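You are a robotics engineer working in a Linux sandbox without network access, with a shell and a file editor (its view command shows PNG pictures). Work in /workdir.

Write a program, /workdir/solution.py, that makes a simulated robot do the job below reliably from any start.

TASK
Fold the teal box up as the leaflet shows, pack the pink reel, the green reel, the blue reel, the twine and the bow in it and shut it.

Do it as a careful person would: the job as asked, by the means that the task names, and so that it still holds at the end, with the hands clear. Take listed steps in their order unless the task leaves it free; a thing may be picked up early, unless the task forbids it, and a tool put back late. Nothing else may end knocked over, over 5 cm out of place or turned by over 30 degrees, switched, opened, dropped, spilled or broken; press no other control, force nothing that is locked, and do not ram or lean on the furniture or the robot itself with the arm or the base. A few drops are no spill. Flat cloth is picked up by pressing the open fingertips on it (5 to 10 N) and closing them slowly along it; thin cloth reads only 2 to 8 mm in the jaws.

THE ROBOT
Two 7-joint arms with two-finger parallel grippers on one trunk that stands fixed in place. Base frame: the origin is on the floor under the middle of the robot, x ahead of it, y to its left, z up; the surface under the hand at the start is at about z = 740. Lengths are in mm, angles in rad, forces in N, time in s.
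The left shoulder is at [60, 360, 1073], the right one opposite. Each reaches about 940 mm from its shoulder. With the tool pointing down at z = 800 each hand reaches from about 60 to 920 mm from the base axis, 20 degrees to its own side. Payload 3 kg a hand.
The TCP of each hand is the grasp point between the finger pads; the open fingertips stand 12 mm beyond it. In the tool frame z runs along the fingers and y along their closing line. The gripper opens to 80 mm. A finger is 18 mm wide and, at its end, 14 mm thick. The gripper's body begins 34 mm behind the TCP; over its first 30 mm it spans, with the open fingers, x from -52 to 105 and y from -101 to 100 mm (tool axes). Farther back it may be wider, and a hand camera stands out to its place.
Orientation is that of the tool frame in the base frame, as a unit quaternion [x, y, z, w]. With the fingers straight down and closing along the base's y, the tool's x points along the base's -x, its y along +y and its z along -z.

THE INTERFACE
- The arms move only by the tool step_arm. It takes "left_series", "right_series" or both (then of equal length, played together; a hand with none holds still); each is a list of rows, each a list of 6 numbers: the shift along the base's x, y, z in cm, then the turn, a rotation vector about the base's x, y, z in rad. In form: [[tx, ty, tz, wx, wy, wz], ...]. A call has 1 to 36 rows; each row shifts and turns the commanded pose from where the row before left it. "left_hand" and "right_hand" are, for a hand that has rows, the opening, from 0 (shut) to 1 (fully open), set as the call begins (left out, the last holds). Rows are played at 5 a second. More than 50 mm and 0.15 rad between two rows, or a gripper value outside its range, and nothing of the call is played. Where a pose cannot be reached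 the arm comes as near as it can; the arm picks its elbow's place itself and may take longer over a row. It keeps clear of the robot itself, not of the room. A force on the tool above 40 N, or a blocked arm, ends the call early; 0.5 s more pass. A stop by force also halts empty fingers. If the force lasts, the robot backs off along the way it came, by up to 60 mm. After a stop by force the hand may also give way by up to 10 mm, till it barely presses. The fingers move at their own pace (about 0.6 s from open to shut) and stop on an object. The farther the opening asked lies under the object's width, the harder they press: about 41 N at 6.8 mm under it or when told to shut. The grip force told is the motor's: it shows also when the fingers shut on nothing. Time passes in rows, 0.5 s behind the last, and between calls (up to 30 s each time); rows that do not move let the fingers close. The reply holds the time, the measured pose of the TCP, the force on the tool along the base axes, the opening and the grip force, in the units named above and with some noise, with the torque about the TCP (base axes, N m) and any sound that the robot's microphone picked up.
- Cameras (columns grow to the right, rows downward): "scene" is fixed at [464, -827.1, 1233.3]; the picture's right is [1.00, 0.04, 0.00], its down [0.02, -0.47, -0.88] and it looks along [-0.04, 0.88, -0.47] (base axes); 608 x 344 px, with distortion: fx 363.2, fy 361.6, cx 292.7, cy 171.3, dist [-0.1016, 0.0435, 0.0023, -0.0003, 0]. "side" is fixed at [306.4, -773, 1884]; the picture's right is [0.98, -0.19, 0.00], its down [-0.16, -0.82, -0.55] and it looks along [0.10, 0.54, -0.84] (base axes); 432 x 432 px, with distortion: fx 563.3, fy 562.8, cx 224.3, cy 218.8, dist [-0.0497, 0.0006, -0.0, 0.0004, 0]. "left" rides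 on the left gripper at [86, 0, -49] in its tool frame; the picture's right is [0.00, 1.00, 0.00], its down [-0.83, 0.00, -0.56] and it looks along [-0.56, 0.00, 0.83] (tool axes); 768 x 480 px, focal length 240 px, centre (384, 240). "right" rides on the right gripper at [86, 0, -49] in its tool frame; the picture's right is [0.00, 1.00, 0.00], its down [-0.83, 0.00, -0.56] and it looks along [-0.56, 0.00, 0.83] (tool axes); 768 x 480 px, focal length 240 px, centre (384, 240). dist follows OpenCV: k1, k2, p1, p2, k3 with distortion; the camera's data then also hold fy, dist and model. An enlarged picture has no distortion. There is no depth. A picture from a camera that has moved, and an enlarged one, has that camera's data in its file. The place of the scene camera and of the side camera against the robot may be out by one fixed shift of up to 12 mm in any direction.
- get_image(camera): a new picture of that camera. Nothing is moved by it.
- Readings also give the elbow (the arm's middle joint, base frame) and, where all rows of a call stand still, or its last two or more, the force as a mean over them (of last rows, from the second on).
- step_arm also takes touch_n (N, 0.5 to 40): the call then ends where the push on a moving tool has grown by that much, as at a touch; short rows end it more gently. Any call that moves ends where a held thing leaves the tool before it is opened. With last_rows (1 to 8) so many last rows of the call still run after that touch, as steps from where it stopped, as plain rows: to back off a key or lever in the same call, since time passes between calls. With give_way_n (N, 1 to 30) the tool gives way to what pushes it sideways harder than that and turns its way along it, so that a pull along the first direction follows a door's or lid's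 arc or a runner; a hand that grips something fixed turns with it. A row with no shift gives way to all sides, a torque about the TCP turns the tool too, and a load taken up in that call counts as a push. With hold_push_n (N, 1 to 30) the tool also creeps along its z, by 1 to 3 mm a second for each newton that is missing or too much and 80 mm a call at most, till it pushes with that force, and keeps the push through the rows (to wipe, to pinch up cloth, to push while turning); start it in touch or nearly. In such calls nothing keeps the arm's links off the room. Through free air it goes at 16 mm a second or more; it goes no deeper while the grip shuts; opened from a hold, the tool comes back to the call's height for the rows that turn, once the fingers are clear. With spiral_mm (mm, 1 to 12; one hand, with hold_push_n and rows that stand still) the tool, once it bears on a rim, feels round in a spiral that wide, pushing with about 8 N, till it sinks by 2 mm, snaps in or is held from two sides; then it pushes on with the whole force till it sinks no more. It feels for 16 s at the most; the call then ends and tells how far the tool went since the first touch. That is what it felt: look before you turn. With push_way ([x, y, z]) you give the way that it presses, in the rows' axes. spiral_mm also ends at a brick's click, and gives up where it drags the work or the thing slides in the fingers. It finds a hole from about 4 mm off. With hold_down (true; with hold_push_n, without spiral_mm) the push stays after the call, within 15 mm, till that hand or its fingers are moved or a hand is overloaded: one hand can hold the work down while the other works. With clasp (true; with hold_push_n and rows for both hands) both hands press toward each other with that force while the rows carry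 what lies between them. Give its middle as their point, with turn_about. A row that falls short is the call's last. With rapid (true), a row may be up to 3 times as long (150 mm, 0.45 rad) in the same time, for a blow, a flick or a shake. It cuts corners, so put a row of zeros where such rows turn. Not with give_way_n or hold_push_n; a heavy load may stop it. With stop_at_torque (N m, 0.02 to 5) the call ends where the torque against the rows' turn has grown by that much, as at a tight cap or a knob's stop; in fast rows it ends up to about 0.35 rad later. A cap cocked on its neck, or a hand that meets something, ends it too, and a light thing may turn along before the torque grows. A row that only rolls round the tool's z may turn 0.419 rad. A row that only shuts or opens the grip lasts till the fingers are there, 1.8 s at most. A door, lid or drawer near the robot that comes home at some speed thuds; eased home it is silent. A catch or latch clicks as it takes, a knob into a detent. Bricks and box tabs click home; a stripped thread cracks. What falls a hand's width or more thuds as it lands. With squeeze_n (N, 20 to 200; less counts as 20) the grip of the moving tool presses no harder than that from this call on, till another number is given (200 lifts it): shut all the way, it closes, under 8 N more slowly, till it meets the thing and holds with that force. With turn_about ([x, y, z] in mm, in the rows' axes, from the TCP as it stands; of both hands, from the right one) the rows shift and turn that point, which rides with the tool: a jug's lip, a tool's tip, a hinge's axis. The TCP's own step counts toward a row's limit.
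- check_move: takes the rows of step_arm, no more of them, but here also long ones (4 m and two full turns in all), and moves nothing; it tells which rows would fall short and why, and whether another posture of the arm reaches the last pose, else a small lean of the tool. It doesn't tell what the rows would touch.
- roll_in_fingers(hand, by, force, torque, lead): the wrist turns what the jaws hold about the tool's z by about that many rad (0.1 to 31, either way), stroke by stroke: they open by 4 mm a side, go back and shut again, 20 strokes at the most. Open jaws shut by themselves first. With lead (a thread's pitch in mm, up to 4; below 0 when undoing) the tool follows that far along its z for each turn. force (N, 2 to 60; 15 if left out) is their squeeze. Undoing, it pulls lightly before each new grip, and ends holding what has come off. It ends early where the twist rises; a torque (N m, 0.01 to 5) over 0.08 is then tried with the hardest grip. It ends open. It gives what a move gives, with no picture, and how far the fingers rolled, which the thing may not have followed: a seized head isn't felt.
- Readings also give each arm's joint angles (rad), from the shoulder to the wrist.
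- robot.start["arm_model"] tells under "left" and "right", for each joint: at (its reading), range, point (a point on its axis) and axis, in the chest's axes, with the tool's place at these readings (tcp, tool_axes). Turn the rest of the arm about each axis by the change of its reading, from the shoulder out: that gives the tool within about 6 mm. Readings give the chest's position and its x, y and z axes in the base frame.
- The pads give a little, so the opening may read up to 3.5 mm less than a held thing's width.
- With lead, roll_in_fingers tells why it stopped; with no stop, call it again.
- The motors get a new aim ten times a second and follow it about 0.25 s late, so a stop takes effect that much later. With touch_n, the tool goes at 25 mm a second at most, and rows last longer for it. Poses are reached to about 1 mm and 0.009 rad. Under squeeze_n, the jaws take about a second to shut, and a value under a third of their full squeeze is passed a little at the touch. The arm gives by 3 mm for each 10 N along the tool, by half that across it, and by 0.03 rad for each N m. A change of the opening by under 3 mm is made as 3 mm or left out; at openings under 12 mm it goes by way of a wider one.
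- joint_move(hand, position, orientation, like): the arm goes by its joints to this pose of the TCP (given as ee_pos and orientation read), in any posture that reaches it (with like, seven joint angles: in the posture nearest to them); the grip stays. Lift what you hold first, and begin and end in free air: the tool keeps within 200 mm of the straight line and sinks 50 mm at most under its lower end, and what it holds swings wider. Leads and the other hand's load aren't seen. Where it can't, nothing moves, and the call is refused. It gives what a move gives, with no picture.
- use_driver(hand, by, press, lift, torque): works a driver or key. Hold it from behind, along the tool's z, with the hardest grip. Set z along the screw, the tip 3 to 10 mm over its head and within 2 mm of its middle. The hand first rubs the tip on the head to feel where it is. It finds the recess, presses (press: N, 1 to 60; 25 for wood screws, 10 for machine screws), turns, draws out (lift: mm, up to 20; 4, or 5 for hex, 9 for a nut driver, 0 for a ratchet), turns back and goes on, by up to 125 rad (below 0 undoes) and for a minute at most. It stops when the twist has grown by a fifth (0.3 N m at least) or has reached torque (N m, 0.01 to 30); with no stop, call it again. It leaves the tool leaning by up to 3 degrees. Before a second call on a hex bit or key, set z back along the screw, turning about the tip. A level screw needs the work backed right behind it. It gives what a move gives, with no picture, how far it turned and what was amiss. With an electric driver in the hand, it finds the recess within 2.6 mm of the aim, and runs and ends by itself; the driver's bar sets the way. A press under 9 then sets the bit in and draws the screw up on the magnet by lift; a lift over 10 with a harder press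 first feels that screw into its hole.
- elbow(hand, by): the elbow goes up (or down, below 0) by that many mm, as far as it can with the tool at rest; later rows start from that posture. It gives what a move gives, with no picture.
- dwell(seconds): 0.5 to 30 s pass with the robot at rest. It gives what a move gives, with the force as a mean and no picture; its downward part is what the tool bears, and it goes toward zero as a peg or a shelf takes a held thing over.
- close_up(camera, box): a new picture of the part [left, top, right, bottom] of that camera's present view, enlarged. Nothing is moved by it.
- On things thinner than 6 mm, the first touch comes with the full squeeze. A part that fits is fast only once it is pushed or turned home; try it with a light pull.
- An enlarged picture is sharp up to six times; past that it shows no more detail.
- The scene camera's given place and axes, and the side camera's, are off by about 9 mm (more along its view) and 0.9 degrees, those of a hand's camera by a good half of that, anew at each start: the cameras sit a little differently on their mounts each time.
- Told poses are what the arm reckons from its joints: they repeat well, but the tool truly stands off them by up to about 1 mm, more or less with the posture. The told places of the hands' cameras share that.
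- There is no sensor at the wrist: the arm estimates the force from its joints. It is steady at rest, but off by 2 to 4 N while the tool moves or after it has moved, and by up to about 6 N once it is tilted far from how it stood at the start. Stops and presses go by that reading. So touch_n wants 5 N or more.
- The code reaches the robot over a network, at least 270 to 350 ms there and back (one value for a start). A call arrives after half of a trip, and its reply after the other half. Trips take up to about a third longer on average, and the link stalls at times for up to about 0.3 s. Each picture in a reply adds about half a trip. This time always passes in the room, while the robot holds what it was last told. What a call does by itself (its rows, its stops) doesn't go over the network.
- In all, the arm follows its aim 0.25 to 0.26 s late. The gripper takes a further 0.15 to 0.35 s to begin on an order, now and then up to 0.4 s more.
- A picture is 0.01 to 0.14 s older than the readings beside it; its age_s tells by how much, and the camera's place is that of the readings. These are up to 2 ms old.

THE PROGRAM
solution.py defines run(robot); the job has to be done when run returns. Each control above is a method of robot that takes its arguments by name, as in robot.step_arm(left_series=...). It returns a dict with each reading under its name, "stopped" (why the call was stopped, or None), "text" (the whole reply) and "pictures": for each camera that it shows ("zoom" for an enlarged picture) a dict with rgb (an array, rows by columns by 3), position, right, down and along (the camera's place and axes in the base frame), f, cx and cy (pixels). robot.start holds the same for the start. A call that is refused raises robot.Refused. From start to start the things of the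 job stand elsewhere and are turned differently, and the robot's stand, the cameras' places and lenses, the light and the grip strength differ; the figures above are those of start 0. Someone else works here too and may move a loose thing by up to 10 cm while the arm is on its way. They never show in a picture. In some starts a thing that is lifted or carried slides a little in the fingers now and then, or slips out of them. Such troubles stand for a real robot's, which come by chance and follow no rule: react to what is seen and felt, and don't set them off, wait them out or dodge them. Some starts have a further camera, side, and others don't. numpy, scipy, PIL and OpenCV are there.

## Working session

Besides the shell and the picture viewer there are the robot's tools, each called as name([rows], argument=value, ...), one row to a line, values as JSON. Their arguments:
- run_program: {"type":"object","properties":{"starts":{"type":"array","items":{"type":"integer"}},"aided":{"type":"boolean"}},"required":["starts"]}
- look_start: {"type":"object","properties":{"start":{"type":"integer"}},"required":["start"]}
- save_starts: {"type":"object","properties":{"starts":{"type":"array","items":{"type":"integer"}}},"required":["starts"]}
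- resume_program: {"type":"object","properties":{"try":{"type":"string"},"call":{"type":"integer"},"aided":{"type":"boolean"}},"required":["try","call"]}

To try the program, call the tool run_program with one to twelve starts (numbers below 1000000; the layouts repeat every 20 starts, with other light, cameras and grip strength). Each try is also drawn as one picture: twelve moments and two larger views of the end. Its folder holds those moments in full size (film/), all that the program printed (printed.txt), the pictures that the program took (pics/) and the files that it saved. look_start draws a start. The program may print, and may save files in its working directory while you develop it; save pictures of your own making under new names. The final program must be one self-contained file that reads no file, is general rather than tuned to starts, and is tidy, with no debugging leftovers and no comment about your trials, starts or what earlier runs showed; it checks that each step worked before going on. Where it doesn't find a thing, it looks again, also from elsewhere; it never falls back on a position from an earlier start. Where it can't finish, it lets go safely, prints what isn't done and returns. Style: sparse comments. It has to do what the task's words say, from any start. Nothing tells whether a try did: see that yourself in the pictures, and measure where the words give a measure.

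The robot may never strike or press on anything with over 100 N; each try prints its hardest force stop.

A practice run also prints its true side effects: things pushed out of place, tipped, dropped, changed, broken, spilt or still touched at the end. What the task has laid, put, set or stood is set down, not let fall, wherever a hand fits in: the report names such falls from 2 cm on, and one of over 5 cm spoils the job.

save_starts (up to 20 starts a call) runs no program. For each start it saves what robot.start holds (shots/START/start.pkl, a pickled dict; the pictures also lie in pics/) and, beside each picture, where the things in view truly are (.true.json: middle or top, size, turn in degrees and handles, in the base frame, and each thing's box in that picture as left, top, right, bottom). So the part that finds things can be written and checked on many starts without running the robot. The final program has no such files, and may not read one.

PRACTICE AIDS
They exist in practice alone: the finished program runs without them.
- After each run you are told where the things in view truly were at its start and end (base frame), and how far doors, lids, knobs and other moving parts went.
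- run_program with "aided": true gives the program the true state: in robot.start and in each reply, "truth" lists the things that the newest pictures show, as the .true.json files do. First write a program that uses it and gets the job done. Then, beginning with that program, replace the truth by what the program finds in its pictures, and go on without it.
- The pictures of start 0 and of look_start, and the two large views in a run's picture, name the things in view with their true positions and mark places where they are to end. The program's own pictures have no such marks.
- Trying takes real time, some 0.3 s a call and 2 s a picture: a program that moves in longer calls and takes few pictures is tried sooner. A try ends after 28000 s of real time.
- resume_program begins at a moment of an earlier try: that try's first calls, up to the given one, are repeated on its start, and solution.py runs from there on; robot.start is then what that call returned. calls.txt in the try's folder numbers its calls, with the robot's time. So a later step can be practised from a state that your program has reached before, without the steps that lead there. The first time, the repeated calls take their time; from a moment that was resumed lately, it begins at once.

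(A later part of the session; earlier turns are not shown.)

```bash
cd /workdir && cat vis.py room.py
```

```text
CARD = 3.0
TEAL = 0.31
ANGLES = ['front', 'top', 'inner', 'back', 'lid', 'flap'] + [
    (kind, s) for s in (1, -1) for kind in ('side', 'front ear', 'back ear', 'wing')]


def mirrored(half):
    return half + [(-x, y) for x, y in half[::-1]]


def blank():
    """Each panel's parent, a point of its crease, the way it points and its outline, all lying flat."""
    wing = [(82.6 + 38 * sind(a), 179.7 - 43 * cosd(a)) for a in range(0, 91, 15)] + [(120.6, 260.3), (82.6, 274.8)]
    panels = {
        'base': (None, (0, 0), (0, 1), mirrored([(86.5, -81.5), (86.5, 81.5)])),
        'front': ('base', (0, -81.5), (0, -1), mirrored([(88, -81.5), (88, -128.5)])),
        'top': ('front', (0, -128.5), (0, -1), mirrored([(86, -128.5), (86, -135.6)])),
        'inner': ('top', (0, -135.6), (0, -1),
                  mirrored([(83.7, -135.6), (80.7, -180.2), (64, -180.2), (62, -183.2), (34, -183.2), (32, -180.2)])),
        'back': ('base', (0, 81.5), (0, 1), mirrored([(85, 81.5), (85, 128.9)])),
        'lid': ('back', (0, 128.9), (0, 1), mirrored([(82.6, 128.9), (82.6, 282.5)])),
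        'flap': ('lid', (0, 282.5), (0, 1), mirrored([(76.8, 282.5), (64.8, 320.4)]))}
    for s in (1, -1):
        for kind, parent, crease, out, outline in (
                ('side', 'base', (86.5, 0), (1, 0), [(86.5, -78), (133.4, -78), (133.4, 78), (86.5, 78)]),
                ('front ear', ('side', s), (0, -78), (0, -1), [(90, -78), (90, -137.8), (122, -137.8), (131.5, -117.3), (131.5, -78)]),
                ('back ear', ('side', s), (0, 78), (0, 1), [(90, 78), (90, 132.6), (120, 132.6), (131.5, 114), (131.5, 78)]),
                ('wing', 'lid', (82.6, 0), (1, 0), wing)):
            panels[kind, s] = (parent, *[np.array(v, float) * (s, 1) for v in (crease, out, outline)])
    return panels


class Box:
    """The carton's place on the table and the angle of each crease."""

    PANELS = blank()

    def __init__(self, pose=(0, 0, 0), angles=None):
        self.pose = np.array(pose, float)
        self.angles = dict(angles or dict.fromkeys(ANGLES, 0.0))

    def frames(self):
        """For each panel the rotation and shift from the flat blank's plane to the base frame."""
        frames = {'base': (turn(UP, self.pose[2]), vec(*self.pose[:2], TABLE + CARD / 2))}
        for name, (parent, crease, out, _) in self.PANELS.items():
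            if parent:
                rot, shift = frames[parent]
                bent, crease = rot @ turn((out[1], -out[0], 0), self.angles[name]), vec(*crease, 0)
                frames[name] = bent, shift + (rot - bent) @ crease
        return frames

    def faces(self):
        """The outlines of both faces of each panel."""
        return [np.c_[self.PANELS[name][3], np.full(len(self.PANELS[name][3]), z)] @ rot.T + shift
                for name, (rot, shift) in self.frames().items() for z in (-CARD / 2, CARD / 2)]

    def placed(self, owner, points):
        """Points of the flat blank, each on the panel with that number, in the base frame."""
        rots, shifts = map(np.array, zip(*self.frames().values()))
        return np.einsum('nij,...nj->...ni', rots[owner], points) + shifts[owner]

    def hides(self, points, eye):
        """Which of the points lie behind a panel."""
        hidden = np.zeros(len(points), bool)
        for number, (rot, shift) in enumerate(self.frames().values()):
            p, e = (points - shift) @ rot, (eye - shift) @ rot
            behind = (p[:, 2] * e[2] < 0) & (abs(p[:, 2]) > 2)
            hidden |= behind & (panel_at(p + (e - p) * p[:, 2:] / np.where(behind, p[:, 2] - e[2], 1)[:, None]) == number)
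        return hidden


def panel_map():
    numbers = np.full((600, 400), -1, np.int32)
    for number, (*_, outline) in enumerate(Box.PANELS.values()):
        cv2.fillPoly(numbers, [np.round(np.array(outline) + 200).astype(np.int32)], number)
    return numbers


PANEL_MAP = panel_map()


def panel_at(points):
    """The number of the panel at these points of the flat blank, or -1."""
    x, y = np.round(points[:, :2] + 200).clip(0, (399, 599)).astype(int).T
    return PANEL_MAP[y, x]


def edge_points(spacing=5.0):
    """Points along all panel outlines: the panel's number, the point, the way along and the way out."""
    found = []
    for number, (*_, outline) in enumerate(Box.PANELS.values()):
        corners = np.c_[outline, np.zeros(len(outline))]
        ahead = np.roll(corners, -1, 0)
        sense = np.sign(np.cross(corners, ahead)[:, 2].sum())
        for a, b in zip(corners, ahead):
            count, along = int(round(np.linalg.norm(b - a) / spacing)) - 1, unit(b - a)
            found += [(number, a + (b - a) * (k + 1) / (count + 1), along, sense * np.cross(along, UP))
                      for k in range(count)]
    return [np.array(column) for column in zip(*found)]


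EDGES = edge_points()


def white_of(rgb):
    """The tint of the bright grey parts of a picture, of which the table is the largest."""
    _, saturation, value = cv2.split(cv2.cvtColor(rgb, cv2.COLOR_RGB2HSV))
    grey = saturation <= max(70, np.percentile(saturation, 30))
    colour = np.median(rgb[grey & (value >= np.percentile(value[grey], 35)) & (value < 250)], 0)
    return (colour / colour[1]).astype(np.float32)


class View:
    """One picture of a hand camera. `mount` is the camera's offset from its told place, which all its views share."""

    def __init__(self, picture, mount, white, spheres):
        self.told = np.array(picture['position']), np.c_[picture['right'], picture['down'], picture['along']]
        self.focal, self.middle = picture['f'], vec(picture['cx'], picture['cy']) - 0.5
        self.mount = mount
        self.rgb = cv2.GaussianBlur(picture['rgb'] / white, (0, 0), 0.8)
        red, green, blue = cv2.split(self.rgb)
        self.red = red
        self.teal = (np.minimum(green, blue) - red) / (np.maximum(green, blue) + 4)
        self.open = self.not_behind(*spheres)

    def camera(self):
        place, axes = self.told
        return place + axes @ self.mount[:3], axes @ Rot.from_rotvec(np.radians(self.mount[3:])).as_matrix()

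    def project(self, points):
        place, axes = self.camera()
        local = (points - place) @ axes
        return self.middle + self.focal * local[..., :2] / np.maximum(local[..., 2:], 10)

    def rays(self, pixels):
        local = np.concatenate([(pixels - self.middle) / self.focal, np.ones_like(pixels[..., :1])], -1)
        return local @ self.camera()[1].T

    def on_level(self, pixels, height):
        """Where the pixels' rays meet the level plane that high over the table."""
        place, rays = self.camera()[0], self.rays(np.asarray(pixels, float))
        return place + rays * (TABLE + height - place[2]) / np.minimum(rays[..., 2:], -0.05)

    def not_behind(self, centres, radii):
        """The pixels that none of the robot's spheres covers."""
        rows, columns = self.red.shape
        rays = self.rays(np.stack(np.meshgrid(np.arange(1.5, columns, 4), np.arange(1.5, rows, 4)), -1))
        centres = centres - self.camera()[0]
        depth = rays / np.linalg.norm(rays, axis=-1, keepdims=True) @ centres.T
        covered = ((depth > 0) & ((centres ** 2).sum(1) - depth ** 2 < radii ** 2)).any(-1)
        covered[-25:] = True
        return cv2.resize((~covered).astype(np.uint8), (columns, rows), interpolation=cv2.INTER_NEAREST)

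    def draw(self, outlines, shrink=1):
        mask = np.zeros(self.red[::shrink, ::shrink].shape, np.uint8)
        for outline in outlines:
            cv2.fillPoly(mask, [np.round(self.project(outline) * 16 / shrink).astype(np.int32)], 1, shift=4)
        return mask


def sample(image, pixels, border=cv2.BORDER_CONSTANT):
    pixels = pixels.astype(np.float32).reshape(len(pixels), -1, 2)
    return cv2.remap(image.astype(np.float32), pixels[..., 0], pixels[..., 1], cv2.INTER_LINEAR, borderMode=border)


def match_outline(view, box, reach):
    """Pairs the box's outline and its brown rims with teal edges within `reach` pixels. Gives the pairs and how many were tried."""
    owner, points, along, out = EDGES
    eye = view.camera()[0]
    places = box.placed(owner, np.array([points + shift for shift in (0, along, out, UP)]))
    middle, ahead, outer, upper = view.project(places)
    normal = (ahead - middle)[:, ::-1] * (1, -1)
    normal /= np.linalg.norm(normal, axis=1, keepdims=True) + 1e-9
    inward = ((outer - middle) * normal).sum(1)
    normal *= np.sign(inward)[:, None]
    thick = CARD * ((upper - middle) * normal).sum(1)
    rim = (panel_at(points + 2 * out) < 0) & ((places[2] - places[0])[:, 2] > 0.45)
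    facing = ((eye - places[0]) * (places[3] - places[0])).sum(1) / np.linalg.norm(eye - places[0], axis=1)
    face = CARD / 2 * np.sign(np.where(rim, facing, thick))[:, None]
    pixels, points = middle + (upper - middle) * face, points + face * UP

    def across(image, steps):
        return sample(image, pixels[:, None] + np.asarray(steps)[:, None] * normal[:, None])

    drawn = view.draw(box.faces())
    outline = (across(drawn, (2.5, 4, 6)).max(1) < 0.3) & (across(drawn, (-3, -5)).min(1) > 0.7)
    plain_rim = (outline | (abs(thick) > 2.2)) & (abs(facing) > 0.12) & ~box.hides(places[0], eye)
    tried = np.where(rim, plain_rim, outline) & (across(view.open, (-5, 0, 5)).min(1) > 0.9)
    steps = np.arange(-reach - 3, reach + 3.1, 0.5)
    teal, red = across(view.teal, steps), across(view.red, steps)
    rise = red[:, 7:-5] - red[:, 5:-7]
    beyond = np.where(rim[:, None], np.minimum(teal[:, 9:-3], teal[:, 12:]), teal[:, 12:])
    edge = (teal[:, :-12] > TEAL) & (beyond < TEAL) & (across(view.open, steps[6:-6]) > 0.9)
    edge = (cv2.dilate(edge.astype(np.uint8), np.ones((1, 5))) > 0) & (rise >= cv2.dilate(rise, np.ones((1, 5))))
    best = (edge * np.minimum(rise, 10) / (1 + (steps[6:-6] / reach) ** 2)).argmax(1).clip(1, rise.shape[1] - 2)
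    before, peak, after = (rise[np.arange(len(best)), best + k] for k in (-1, 0, 1))
    offset = steps[best + 6] + 0.25 * np.clip((after - before) / np.maximum(2 * peak - before - after, 1e-3), -1, 1)
    found = tried & edge[np.arange(len(best)), best] & (peak > 3)
    view.dbg=pixels,tried,found,offset
    return (owner[found], points[found], (pixels + offset[:, None] * normal)[found], normal[found]), tried.sum()


class Fit(namedtuple('Fit', 'box good bad')):
    @property
    def score(self):
        return self.good - self.bad

    @property
    def sound(self):
        return self.good >= 20 and self.good > 1.5 * self.bad


def fit_box(views, box, slack, mounts=(), reaches=(12, 6, 3, 3), play=10.0):
    """Fits the pose, the angles in `slack` (name: spread) and the camera mounts to the views.
    Gives the box, and how many points of its outline the views confirm and how many they don't."""
    names = list(slack)
    first = np.r_[box.pose, [box.angles[n] for n in names], np.zeros(6 * len(mounts))]
    spread = np.r_[play, play, 0.4 * play, list(slack.values()), [5, 5, 5, 0.6, 0.6, 0.6] * len(mounts)]

    def unpack(values):
        for mount, part in zip(mounts, values[3 + len(names):].reshape(-1, 6)):
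            mount[:] = part
        return Box(values[:3], {**box.angles, **dict(zip(names, values[3:]))})

    def misses(values):
        now = unpack(values)
        return np.concatenate([((view.project(now.placed(owner, points)) - pixels) * normal).sum(1)
                               for view, ((owner, points, pixels, normal), _) in zip(views, pairs)])

    values = first.copy()
    for reach in reaches:
        pairs = [match_outline(view, unpack(values), reach) for view in views]
        miss = misses(values)
        slope = np.array([(misses(values + 0.01 * e) - miss) / 0.01 for e in np.eye(len(values))]).T
        step = np.zeros(len(values))
        for scale in (1, 0.5, 0.3, 0.2, 0.2):
            weighted = 0.06 * slope.T / (1 + ((miss + slope @ step) / (scale * reach)) ** 2)
            step = np.linalg.solve(weighted @ slope + np.diag(spread ** -2.0), (first - values) / spread ** 2 - weighted @ miss)
        values += step
    good = (np.abs(misses(values)) < 1.8).sum()
    return Fit(unpack(values), good, sum(count for _, count in pairs) - good)


def search_box(view, angles):
    """Boxes with these angles that cover one of the large teal patches, the best of each quarter turn."""
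    _, labels, stats, _ = cv2.connectedComponentsWithStats(((view.teal > TEAL) & (view.open > 0)).astype(np.uint8))
    shown, best = view.open[::4, ::4], {}

    def middle(mask):
        return view.on_level(4 * np.argwhere(mask).mean(0)[::-1], 0)[:2]

    for label in 1 + np.argsort(-stats[1:, cv2.CC_STAT_AREA])[:2]:
        patch = labels[::4, ::4] == label
        for yaw in range(0, 360, 6) if patch.sum() > 100 else ():
            box, quarter = Box((*middle(patch), yaw), angles), (yaw + 45) % 360 // 90
            for _ in range(4):
                drawn = (view.draw(box.faces(), 4) & shown) > 0
                overlap = (drawn & patch).sum() / (drawn | patch).sum()
                if overlap > best.get(quarter, (0.4,))[0]:
                    best[quarter] = overlap, Box(box.pose, angles)
                if drawn.any():
                    box.pose[:2] += middle(patch) - middle(drawn)
    return [box for _, box in best.values()]


# The middle and spread of each thing's hue, and its least saturation.
THINGS = {'pink reel': (-21, 9, 0.3), 'green reel': (132, 22, 0.4), 'blue reel': (227, 12, 0.45), 'twine': (30, 7, 0.4),
          'bow': (-2, 9, 0.45)}
THING_WIDTH, THING_HEIGHT = 44.0, 19.0


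def find_thing(view, name, floor):
    """The middles of the patches in the view that have this thing's colour and size, if it stands on that height."""
    hue, saturation, _ = cv2.split(cv2.cvtColor(view.rgb, cv2.COLOR_RGB2HSV))
    middle, spread, least = THINGS[name]
    mask = (abs((hue - middle + 180) % 360 - 180) < spread) & (saturation > least) & (view.open > 0)
    mask = opened(~opened(~mask, 1), 2)
    ring = np.array([(cosd(a), sind(a), z) for a in range(0, 360, 15) for z in (-1, 1)]) * (THING_WIDTH, THING_WIDTH, THING_HEIGHT) / 2

    def extent(pixels):
        flat = view.on_level(pixels, floor + THING_HEIGHT / 2)[:, :2].astype(np.float32)
        centre, sides, _ = cv2.minAreaRect(flat)
        return vec(*centre, TABLE + floor + THING_HEIGHT / 2), np.sort(sides)

    found = []
    for contour in cv2.findContours(mask.astype(np.uint8), cv2.RETR_EXTERNAL, cv2.CHAIN_APPROX_NONE)[0]:
        centre, sides = extent(contour[:, 0])
        drawn, expected = extent(view.project(centre + ring))
        if (0.52 * expected < sides).all() and (sides < 1.25 * expected).all():
            found.append((np.abs(sides - expected).sum(), 2 * centre - drawn))
    return [centre for _, centre in sorted(found, key=lambda item: item[0])]


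def disc(radius):
    return cv2.getStructuringElement(cv2.MORPH_ELLIPSE, (2 * radius + 1, 2 * radius + 1))


def hull(mask):
    filled = np.zeros(mask.shape, np.uint8)
    if mask.any():
        cv2.fillConvexPoly(filled, cv2.convexHull(cv2.findNonZero(mask.astype(np.uint8))), 1)
    return filled > 0


def patches(mask, least):
    """The mask's connected parts of more than `least` cells, and an empty one."""
    _, labels, stats, _ = cv2.connectedComponentsWithStats(mask.astype(np.uint8), connectivity=4)
    return [(labels == n) & mask for n, area in enumerate(stats[:, cv2.CC_STAT_AREA]) if n == 0 or area > least]


def opened(mask, radius):
    return cv2.morphologyEx(mask.astype(np.uint8), cv2.MORPH_OPEN, disc(radius)) > 0


def grown(mask, radius):
    return cv2.dilate(mask.astype(np.uint8), disc(radius)) > 0


class Room:
    """A map of the table. For each cell it tells how far it is to the table's edge, to any thing and to a tall one."""

    CELL, CORNER, SHAPE = 4.0, vec(150, -760), (210, 320)

    def __init__(self, views, box):
        cells = np.stack(np.indices(self.SHAPE), -1) * self.CELL + self.CORNER
        cells = np.concatenate([cells, np.full((*self.SHAPE, 1), TABLE)], -1)
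        slate, carton = np.zeros((2, *self.SHAPE), bool)
        votes = np.zeros(self.SHAPE)
        for view in views:
            pixels = view.project(cells)
            seen = sample(view.open, pixels) > 0.99
            covered = sample(view.draw(box.faces()), pixels) > 0.5
            logs = cv2.GaussianBlur(np.log(view.rgb + 6), (0, 0), 1.0)
            steep = np.hypot(*np.gradient(logs[..., 1]))
            logs = sample(logs, pixels)
            tint = logs - logs[..., 1:2] * (1, 0, 1)
            around = grown(covered, 9) & ~grown(covered, 3) & seen
            if around.sum() < 200:
                continue
            red, light, blue = np.moveaxis(tint - np.median(tint[around], 0), -1, 0)
            plain = opened((np.hypot(red, blue) < 0.09) & (light > -0.7) & (sample(steep, pixels) < 0.02), 2)
            votes += seen * np.where(plain, 1, -1.8)
            slate |= seen & (blue - red > 0.12) & (light < -0.25) & (sample(view.teal, pixels) < TEAL) & ~grown(covered, 2)
            carton |= covered & seen
        table = votes > 0
        share = table.sum(1) / (~grown(carton, 3)).sum(1)
        table[:np.convolve(share, [1] * 5 + [-1] * 5, 'same')[:100].argmax() - 1] = False
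        free = np.any(patches(opened(table | grown(carton, 4), 6), 1200), 0)
        top = hull(table & free)
        board = grown(hull(max(patches(opened(slate & top, 3), 0), key=np.sum)), 1)
        tall = np.any([hull(patch) for patch in patches(opened(top & ~free & ~grown(board, 4), 6), 400)], 0)
        self.to_edge = self.distance(~top)
        self.to_thing = self.distance(opened(top & ~free, 2) | board | tall)
        self.to_tall = self.distance(tall)

    def distance(self, mask):
        outside, inside = (cv2.distanceTransform(m.astype(np.uint8), cv2.DIST_L2, 5) for m in (~mask, mask))
        return self.CELL * (outside - inside)

    def read(self, table, points):
        return sample(table, ((points[..., :2] - self.CORNER) / self.CELL)[..., ::-1], cv2.BORDER_REPLICATE)

    def clearance(self, points, low=34):
        """For each row of points (x, y, height), their least distance from the things, which are `low` or tall and leaning back."""
        leaning = self.read(self.to_tall, points - points[..., 2:] * vec(0.55, 0, 0))
        return np.where(points[..., 2] < low, self.read(self.to_thing, points), leaning).min(-1)


def at_poses(poses, points):
    """Points of the box's frame for each of the box's poses, as (x, y, height)."""
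    x, y, z = np.asarray(points, float).T
    cos, sin = cosd(poses[:, 2:]), sind(poses[:, 2:])
    return np.stack(np.broadcast_arrays(poses[:, :1] + cos * x - sin * y, poses[:, 1:2] + sin * x + cos * y, z), -1)


HAND_CORNERS = np.array([(x, y, -34) for x in (-32, 32) for y in (-100, -50, 0, 50, 100)]
                        + [(98, 0, -37), (-52, 0, -65)] + [(x, y, 12) for x in (-9, 9) for y in (-13, 13)])


def margin(room, poses, stations):
    """For each pose of the box, by how many mm the hands could stand at the stations (hand, TCP, rotation)."""
    margins = []
    for hand, tcp, rot in stations:
        spots = at_poses(poses, [tcp, tcp - 207 * rot[:, 2]])
        x, y = (spots[:, 1, :2] - (60, 360 * SIDE[hand])).T
        roll = SIDE[hand] * (poses[:, 2] + np.degrees(np.arctan2(rot[1, 0], rot[0, 0]) - np.arctan2(y, x)))
        margins += [np.hypot(x, y) - NEAREST, FARTHEST - np.hypot(x, y), 3 * ((roll + 60) % 360 - 26),
                    np.linalg.norm(spots[..., :2] - (60, -360 * SIDE[hand]), axis=2).min(1) - 230,
                    room.clearance(at_poses(poses, tcp + HAND_CORNERS @ rot.T))]
        if tcp[2] < 20:
            margins.append(room.read(room.to_edge, spots)[:, 0] - (4 if tcp[2] < 13 else 50))
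    return np.min(margins, 0)


def outline_of(box):
    corners = Box((0, 0, 0), box.angles).placed(*EDGES[:2])[::3]
    return corners - TABLE * UP


def choose_place(room, box, steps):
    """The pose to slide the box to, at which many of the next steps (stations, range of yaw) can be done; or None."""
    poses = np.stack(np.meshgrid(np.arange(380, 680, 8.0), np.arange(-380, 80, 10.0), np.arange(160, 216, 5.0)), -1).reshape(-1, 3)
    outline = outline_of(box)
    least, count = np.full(len(poses), 18.0), np.zeros(len(poses))
    going = np.flatnonzero(room.clearance(at_poses(poses, outline)) > 5)
    for stations, (low, high) in steps:
        going = going[(low <= poses[going, 2]) & (poses[going, 2] <= high)]
        if not len(going):
            break
        spare = margin(room, poses[going], stations)
        going, spare = going[spare > 4], spare[spare > 4]
        least[going] = np.minimum(least[going], spare)
        count[going] += 1
    merit = 5 * count + least - 0.3 * abs(poses[:, 2] - 180) - 0.03 * np.linalg.norm(poses[:, :2] - box.pose[:2], axis=1)
    allowed = min(room.clearance(at_poses(box.pose[None], outline))[0] - 2, 3)
    for best in np.argsort(-merit):
        if count[best] and room.clearance(at_poses(np.linspace(box.pose, poses[best], 20), outline)).min() >= allowed:
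            return poses[best]
    return None
```

```bash
cd /workdir && cat job.py steps.py
```

```text
TIP, FINGER, FINGER_HALF = 12.0, 13.0, 8.5


class Job(Rig):
    """The rig with what it has seen. Its work frame is the box's: x toward the robot, y from the front wall to the lid."""

    def __init__(self, robot):
        super().__init__(robot)
        self.mounts = {h: np.zeros(6) for h in (L, R)}
        self.white = {}
        self.box, self.room, self.holding = Box(), None, None
        self.things, self.packed = {}, {}

    def view(self, hand):
        self.last = self.robot.dwell(seconds=0.5)
        picture = self.robot.get_image(camera=hand)['pictures'][hand]
        if hand not in self.white:
            self.white[hand] = white_of(picture['rgb'])
        parts = [finger_spheres(*self.measured(h), self.width(h)) for h in (L, R)]
        parts.append(self.arms[other(hand)].spheres(self.joints(other(hand))))
        return View(picture, self.mounts[hand], self.white[hand], [np.concatenate(column) for column in zip(*parts)])

    def take(self, box):
        self.box = box
        box.pose[2] %= 360
        self.set_frame(*box.pose)

    def slack(self):
        """By how many degrees each crease may stand off its last known angle."""
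        return {name: 4.0 if abs(angle) > 3 else 0.7 for name, angle in self.box.angles.items()}

    def look_over(self, ahead=370):
        """Both cameras' views of the whole work place, from high up."""
        self.set_frame(0, 0, 180)
        for hand in sorted((L, R), key=lambda h: -self.pos(h)[1] * SIDE[h]):
            start = self.within_reach(hand, vec(*self.pos(hand)[:2], HIGH), 720)
            self.transit(hand, [(start, None), (vec(-ahead, -200 * SIDE[hand], HIGH), down(0))], 80)
        return [self.view(h) for h in (L, R)]

    def find_box(self):
        """Looks for the box all over the table; gives the views that show it."""
        for ahead in (370, 470, 570):
            views = self.look_over(ahead)
            guesses = [box for view in views for box in search_box(view, self.box.angles)]
            fits = [fit_box(views, box, self.slack() if self.room else {}, reaches=(14, 10, 6, 4)) for box in guesses]
            best = max(fits, key=lambda fit: fit.good, default=None)
            if best and best.good > 0.6 * best.bad + 20:
                self.take(best.box)
                return views
        raise Trouble('the box was not found')

    def survey(self):
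        """Looks at the flat blank from three sides with each camera, which tells how the cameras sit, and maps the table."""
        views = self.find_box()
        self.set_frame(0, 0, 180)
        middle = -(self.box.frames()['back'][0] @ vec(0, 70, 0))[:2] - self.box.pose[:2]
        for hand in (L, R):
            self.transit(hand, [(vec(-400, -430 * SIDE[hand], HIGH), down(-90 * SIDE[hand]))])
        for hand in (L, R):
            s, home = SIDE[hand], (self.aim_pos(hand), self.aim_rot(hand))
            for azimuth, shift, height in ((180, (-50, -30 * s), 310), (90, (20, -130 * s), 190)):
                x, y = middle + shift
                spot = self.within_reach(hand, vec(x, s * min(s * y, 170), height), 700)
                self.transit(hand, [(vec(*spot[:2], 310), down(-s * azimuth)), (spot, None)])
                views.append(self.view(hand))
            self.transit(hand, [(vec(*spot[:2], 310), None), home])
        fit = fit_box(views, self.box, {}, list(self.mounts.values()), (14, 10, 6, 3, 3))
        if fit.good < 8 * fit.bad:
            raise Trouble('the views of the flat box do not agree')
        self.take(fit.box)
        self.room = Room(views, self.box)
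        for view in views[::-1]:
            self.note_things(view)

    def sightings(self, view, name, floor):
        """The places on the table at which the view shows the thing, the likeliest first."""
        places = [p for p in find_thing(view, name, floor)
                  if self.room.read(self.room.to_edge, p[None]) > -10 and self.room.read(self.room.to_tall, p[None]) > -25]
        return sorted(places, key=lambda p: np.linalg.norm(p - self.things.get(name, p)))

    def note_things(self, view):
        for name in THINGS:
            for place in self.sightings(view, name, 6)[:1]:
                self.things[name] = place

    def look(self, hand, *guesses):
        """Takes the box's place and angles from one picture. Each guess holds angles that may have come about."""
        view = self.view(hand)
        fits = [fit_box([view], Box(self.box.pose, {**self.box.angles, **guess}), {**self.slack(), **dict.fromkeys(guess, 10.0)},
                        reaches=reaches) for guess in guesses or [{}] for reaches in ((5, 3, 3), (14, 9, 5, 3))]
        best = max(fits, key=lambda fit: fit.score + 5 * (fit is fits[0]))
        if best.sound and np.linalg.norm(best.box.pose[:2] - self.box.pose[:2]) < 18:
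            self.take(best.box)
        elif guesses or not self.holding:
            raise Trouble('the box is not where it was')
        return view

    def stand_by(self, hand, y):
        """Takes the idle hand to its own side, at least as far as y."""
        if (self.aim_pos(hand)[1] - y) * SIDE[hand] > 0:
            self.transit(hand, [(self.within_reach(hand, vec(0, y, 190)), down(-90 * SIDE[hand]))])

    def come_down(self, hand, p, rot, grip, height=HOVER):
        """Looks at the box from over a place, then sinks to it."""
        self.hover(hand, p, rot, grip, height)
        self.look(hand)
        self.sink(hand, p, rot)

    def hold(self, hand, tcp, rot, bias=(0, 0), force=24, gap=80):
        """Presses the box to the table with the open fingertips until `release`."""
        if self.holding == (hand, *tcp):
            return
        self.release()
        if self.pos(other(hand))[2] > 100:
            self.stand_by(other(hand), tcp[1] + 230 * SIDE[hand])
        self.come_down(hand, tcp + 7 * UP, rot, gap)
        self.press(hand, bias, force=force)
        self.holding = (hand, *tcp)

    def release(self):
        if self.holding:
            hand, self.holding = self.holding[0], None
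            self.rise(hand)

    def slide(self, pose):
        """Drags the box over the table: by its front wall if that stands, else with the fingertips on its back wall."""
        def along(p, rot):
            count = int(max(np.linalg.norm(pose[:2] - self.box.pose[:2]) / 6, abs(pose[2] - self.box.pose[2]) / 1.5)) + 2
            poses = np.linspace(self.box.pose, pose, count)
            return [(self.in_frame(spot[0] + TABLE * UP), turn(UP, yaw - poses[0, 2]) @ rot)
                    for spot, yaw in zip(at_poses(poses, [p]), poses[:, 2])]

        self.release()
        ahead = self.in_frame(vec(*pose[:2], TABLE))[1]
        if self.box.angles['front'] > 80:
            hand, spot, rot = L, vec(0, -78, 42), down(-180)
            self.stand_by(R, 330 + max(ahead, 0))
            self.come_down(L, spot, rot, 34)
            self.go(L, (spot, rot), grip=0, rest=6)
            self.go(L, *along(spot + 0.5 * UP, rot), rest=2)
            self.go(L, (self.aim_pos(L), None), grip=34, rest=4)
        else:
            hand, spot, rot = R, vec(-28, 114, CARD + TIP), down(90)
            self.stand_by(L, -200 + min(ahead, 0))
            self.come_down(R, spot + 7 * UP, rot, 80)
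            spot = self.touch(R, -UP, 14, step=1.0)
            if spot is None:
                raise Trouble('the box was not felt')
            way = along(spot, rot)
            self.go(R, *way[:1] * 7, *way, rest=2, hold_push_n=17, push_way=[0, 0, -1])
        self.rise(hand)
        self.find_box()

    def let_go(self):
        """Takes both hands up and out of whatever they touch."""
        self.holding = None
        for hand in (L, R) if self.pos(L)[2] > self.pos(R)[2] else (R, L):
            self.sync(hand)
            if self.pos(hand)[2] < 260:
                back = self.aim_pos(hand) - 25 * self.aim_rot(hand)[:, 2]
                self.go(hand, (back, None, 6), (vec(*back[:2], max(back[2] + 30, 190)), None), rest=2)
                self.sync(hand)

    def recover(self, mishap):
        print('Looking again:', mishap)
        self.let_go()
        self.find_box()


def station(hand, x, y, z, *attitude):
    return hand, vec(x, y, z), down(*attitude)


def tcp_for(rot, point, way):
    """The TCP that puts the foot of the shut fingers' back that faces `way` at `point`."""
    side = np.sign(rot[:, 1] @ way)
    return point - rot @ vec(0, side * FINGER, TIP) + FINGER_HALF * abs(rot[2, 0]) * UP


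def grip_edge(job, hand, rot, edge, out):
    """Sets the back of the shut fingers against a flat panel's edge, just over the table; gives the TCP there."""
    start = tcp_for(rot, edge + 7 * out, -out)
    job.sink(hand, start + 4 * UP, rot)
    floor = job.touch(hand, -UP, 13, step=0.4)
    if floor is None:
        raise Trouble('the table was not felt')
    start[2] = floor[2] + 1.5
    job.go(hand, (start + 1.5 * UP, rot, 1.5), (start - out, rot, 0.6))
    hit = job.touch(hand, -out, 14, step=0.5, force=5)
    if hit is None:
        raise Trouble("the card's edge was not felt")
    return vec(hit[0], hit[1], floor[2] + 0.3 - 0.7 * out @ job.outward(hand))


def fold_up(job, hand, rot, name, hinge, out, width, over, times):
    """Lifts a flat panel by its edge, then bends it on to `over` degrees with the fingertip."""
    def by_edge(a):
        return pivot + (width - 4 - 0.1 * a) * cosd(a) * out + width * sind(a) * UP

    def by_face(a):
        if a <= 90:
            reach, height = width * cosd(a) + CARD / 2 * sind(a) - 3, max(5.0, width * sind(a) - 11)
        else:
            r = min((width - 12) / sind(a), width - 7)
            reach, height = r * cosd(a) - 1.5 * sind(a), r * sind(a) + CARD / 2 + 1.5 * cosd(a)
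        return pivot + reach * out + height * UP

    pivot = tcp_for(rot, hinge, -out) + 0.8 * UP
    clear = pivot + (width + 7) * out
    job.hover(hand, clear, rot, 0, HOVER)
    job.look(hand)
    if job.box.angles[name] < 14:
        foot = grip_edge(job, hand, rot, hinge + width * out, out)
        pivot = foot - width * out
        job.go(hand, (foot + out, rot, 1), (by_edge(0), rot, 1.7), rest=2)
        job.go(hand, *[(by_edge(a), rot, 3) for a in range(5, 51, 5)], rest=2)
        job.go(hand, *[(by_edge(a) + (50 - a) / 3 * out, rot, 6) for a in (40, 30, 20)], (foot + 5 * out + 5 * UP, rot, 4))
    else:
        job.sink(hand, clear + 5 * UP, rot)
    there = [(by_face(a), rot, 6) for a in range(90, over - 4, 10)] + [(by_face(over), rot, 3)] * 2
    back = [(by_face(a), rot, 8) for a in range(over - 10, 65, -10)]
    job.go(hand, *[(by_face(a), rot, 4) for a in range(20, 90, 10)], *there)
    job.go(hand, *(back + there) * (times - 1), *back, (by_face(70) + 12 * out, rot, 6))
    job.rise(hand)


def nudge_side(job, s):
    """Presses a side that has sagged upright again."""
    rot, start = down(-90, 12, -90), vec(130 * s, -60, 37 + TIP)
    job.come_down(L, start, rot, 0)
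    job.go(L, (start - vec(30 * s, 0, 0), rot, 5), rest=2)
    job.go(L, (start, rot, 5))
    job.rise(L)


class Step:
    """One step of the job: where the hands stand for it, at which yaws of the box it can be done, and the doing."""

    name, stations, yaws = '', [], (160, 205)

    def do(self, job):
        """Gives whether the step is seen to be done."""
        raise NotImplementedError


class Side(Step):
    yaws = (160, 188)

    def __init__(self, s):
        self.s, self.name = s, 'the near side' if s > 0 else 'the far side'
        self.hand = L if s > 0 else R
        self.stations = [station(other(self.hand), -31 * s, 56 * s, 15, 90 * s, 3, 90 * s),
                         station(self.hand, 154 * s, -58 * s, 12, -90 * s)]

    def do(self, job):
        s, name = self.s, ('side', self.s)
        job.hold(*self.stations[0], bias=(1.5 * s, 0), gap=80 if s > 0 else 62)
        fold_up(job, self.hand, self.stations[1][2], name, vec(86.5 * s, -58 * s, 0), vec(s, 0, 0), 47, 166, 2)
        job.look(self.hand, {name: 86, ('front ear', s): -33, ('back ear', s): -33}, {name: 5}, {name: 30}, {name: 55})
        return job.box.angles[name] > 76


class Ear(Step):
    def __init__(self, s, end):
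        self.s, self.end = s, end
        self.crease = ('back ear' if end > 0 else 'front ear', s)
        self.name = 'the %s %s' % ('near' if s > 0 else 'far', self.crease[0])
        self.hand = R if end > 0 else L
        self.yaws = (160, 215 if s > 0 else 205)
        self.stations = [station(L, 0, -79, 64.5, -90, 10, -90) if end > 0 else station(R, 15, 150, 15, 0),
                         station(self.hand, 142 * s, 118 * end, 42, 90 * end, 12, 90 * end)]

    def do(self, job):
        s, end, hand, rot, over = self.s, self.end, self.hand, self.stations[1][2], 170

        def spot(a):
            height = 45 - 12 * min(a, 120) / 120
            hinge = vec(s * (86.5 + height * sind(1.5 if end > 0 else 8)), 78 * end, 0)
            along, face = vec(-s * sind(a), end * cosd(a), 0), vec(s * cosd(a), end * sind(a), 0)
            reach = CARD / 2 + FINGER * abs(cosd(a)) + FINGER_HALF * abs(sind(a))
            return hinge + 40 * along + reach * face + (30 + TIP) * UP

        job.hold(*self.stations[0])
        job.come_down(hand, spot(0) + vec(40 * s, 0, 0), rot, 0)
        back = [(spot(a), rot, 8) for a in range(over - 15, 80, -15)]
        there = [(spot(over), rot, 4)] * 2
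        job.go(hand, *[(spot(a), rot, 6) for a in range(0, over, 15)], *there)
        job.go(hand, *back, *back[::-1], *there, *back, (spot(70), rot, 8))
        job.rise(hand)
        job.look(hand, {self.crease: 94}, {self.crease: -30}, {self.crease: 10})
        return job.box.angles[self.crease] > 70


class Front(Step):
    """Raises the front wall, rolls the inner wall over the ears and presses its tabs home."""

    name, yaws, X = 'the front wall', (163, 205), -25
    stations = [station(R, 40, 92, 15, 0), station(L, X, -202, 12, 180), station(L, X, -240, 48, 180),
                *[station(L, 130 * s, -60, 49, -90, 12, -90) for s in (1, -1)]]

    def do(self, job):
        job.hold(*self.stations[0], bias=(0, -1), force=20)
        for _ in range(3):
            if self.edge(job)[1] < 17:
                self.lift(job)
        if self.edge(job)[1] < 17:
            raise Trouble('the front wall did not rise')
        for s in (1, -1):
            nudge_side(job, s)
        self.roll(job)
        locked = self.lock(job)
        job.rise(L)
        job.look(L, {'front': 90, 'top': 82, 'inner': 97}, {'front': 50, 'top': 50, 'inner': 40})
        return locked

    def edge(self, job):
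        """The distance of the inner wall's edge from the front crease, and the angle at which it stands."""
        rot, shift = job.box.frames()['inner']
        _, y, z = job.in_frame(rot @ vec(0, -181, 0) + shift) - (0, -81.5, CARD / 2)
        return np.hypot(y, z), np.degrees(np.arctan2(z, -y))

    def lift(self, job):
        out, rot = vec(0, -1, 0), down(180)
        job.hover(L, self.stations[1][1], rot, 0, HOVER)
        job.look(L)
        width, first = self.edge(job)
        edge = vec(self.X, -81.5 - width * cosd(first), 0)
        if first < 6:
            foot, first = grip_edge(job, L, rot, edge, out), 0
        else:
            job.sink(L, tcp_for(rot, edge + 9 * out, -out) + (width * sind(first) - 7) * UP, rot)
            foot = job.touch(L, -out, 18, step=0.6, force=5)
            foot = job.aim_pos(L) if foot is None else foot
        pivot = foot - width * vec(0, -cosd(first), sind(first))

        def by_edge(a):
            return pivot + (width - 3 - 0.07 * a) * cosd(a) * out + (width - 0.07 * a) * sind(a) * UP

        job.go(L, (foot + out, rot, 1), (by_edge(first), rot, 2.5), rest=2)
        job.go(L, *[(by_edge(a), rot, 4) for a in np.arange(first + 5, 71, 5)], rest=2)
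        job.go(L, *[(by_edge(a) + (70 - a) / 2 * out, rot, 8) for a in (60, 50, 40, 30, 20)])
        job.rise(L)
        job.look(L, *[{'front': a, 'top': min(a / 2, 7)} for a in (23, 16, 9, 2, 30)])

    def roll(self, job):
        rot = down(180)

        def at(y, z):
            return vec(self.X, y - 25 - FINGER, z + TIP), rot, 4

        def up(a):
            return -81.5 - 100.5 * cosd(a) - 1.5 * sind(a), 1.5 + 100.5 * sind(a) - 1.5 * cosd(a) - (12 - 7 * (a - 30) / 60)

        def over(a):
            r = 48 - 13 * a / 70
            return -82 + r * sind(a) - 1.5 * cosd(a), 48.5 + r * cosd(a) + 5 * sind(a)

        job.come_down(L, at(-188, up(15)[1])[0], rot, 50)
        way = [up(a) for a in range(15, 91, 5)] + [over(a) for a in range(10, 71, 10)] + [(-42, 61), (-38, 54), (-35, 46), (-33, 38)]
        job.go(L, *[at(*p) for p in way], rest=2)

    def lock(self, job):
        """Gives whether the tabs clicked home."""
        rot, heard = down(180), ''
        for gap, z in ((42, 32), (36, 24), (33, 18), (26, 14), (21, 9)):
            job.go(L, (vec(self.X, -84 + gap / 2, z + TIP), rot, 4), grip=gap, rest=1)
        p = vec(self.X, -76, 21)
        try:
            job.go(L, (p, rot, 4), grip=0, rest=5)
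            for _ in range(5):
                job.go(L, (p, down(180, 6, 90)), (p, down(180, 4, -90)), rest=3)
                heard += job.last['text']
                if job.width(L) < 11.5:
                    break
            for lean in (4, 8, -4, 8, -4, 9, -4, 10):
                if heard.count('click') < 2:
                    job.go(L, (vec(self.X, -78, 16), down(180, lean, 90), 2), rest=3)
                    heard += job.last['text']
        finally:
            job.go(L, (vec(self.X, -78, 22), rot, 3), grip=30, rest=3)
        return heard.count('click') >= 2


class Flap(Step):
    name, yaws = 'the flap', (160, 186)
    stations = [station(L, 15, 135, 15, 0), station(R, -52, 339, 12, 180, 15, 180)]

    def do(self, job):
        job.hold(*self.stations[0], bias=(0, 1.5))
        fold_up(job, R, self.stations[1][2], 'flap', vec(-52, 282.5, 0), vec(0, 1, 0), 38, 100, 1)
        job.look(R, {'flap': 52}, {'flap': 5})
        return job.box.angles['flap'] > 35


class Wing(Step):
    def __init__(self, s):
        self.s, self.name = s, 'the near wing' if s > 0 else 'the far wing'
        self.yaws = (165, 215) if s > 0 else (170, 200)
        self.stations = [station(L, 0, 146, 17, -90, 20, -90), station(R, 141 * s, 248, 12, 90)]

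    def do(self, job):
        s, name = self.s, ('wing', self.s)
        job.hold(*self.stations[0], gap=70)
        fold_up(job, R, down(90), name, vec(84 * s, 248, 0), vec(s, 0, 0), 36.4, 176, 2)
        job.look(R, {name: 95}, {name: 5}, {name: 30}, {name: 60})
        return job.box.angles[name] > 80


class BackWall(Step):
    """Creases the back wall by carrying the lid up by its flap."""

    name, yaws = 'the back wall', (165, 195)
    stations = [station(L, 0, -78, 65, -90, 25, -90), station(R, 0, 296, 28, 180, 20, 90),
                station(R, 0, 82, 220, 180, 39, -90), station(R, 0, 290, 110, 180, 30, 90)]

    def do(self, job):
        def at(a, depth, step=8):
            rot = down(180, np.interp(a, (0, 25, 85), (-20, -5, 39)), -90)
            reach = np.interp(a, (0, 20), (200.5, 198.5))
            return vec(0, 81.5 + reach * cosd(a), CARD / 2 + reach * sind(a)) - depth * rot[:, 2], rot, step

        job.release()
        job.stand_by(L, -150)
        _, pinch, rot = self.stations[1]
        job.come_down(R, pinch, rot, 36)
        try:
            job.go(R, (pinch + 4 * UP, rot, 1.5), grip=0, rest=4)
            if job.width(R) < 1:
                raise Trouble('the flap was not gripped')
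            job.box.angles['flap'] += 18
            job.hold(*self.stations[0], force=18)
            depth = (vec(0, 282.5, CARD / 2) - job.pos(R)) @ rot[:, 2]
            job.go(R, at(4, depth, 3), *[at(a, depth) for a in range(7, 86, 3)], rest=1)
            job.go(R, *[at(a, depth, 14) for a in range(81, 36, -4)], rest=1)
        finally:
            job.box.angles['flap'] = 52
            job.go(R, (job.aim_pos(R), None), grip=40, rest=4)
        job.go(R, (job.aim_pos(R) - 70 * job.aim_rot(R)[:, 2], None, 10), (vec(0, 170, 240), down(180)), rest=1)
        job.release()
        job.look(R, {'back': 32, 'lid': 5}, {'back': 17, 'lid': 17}, {'back': 2, 'lid': 2})
        return job.box.angles['back'] > 18
```

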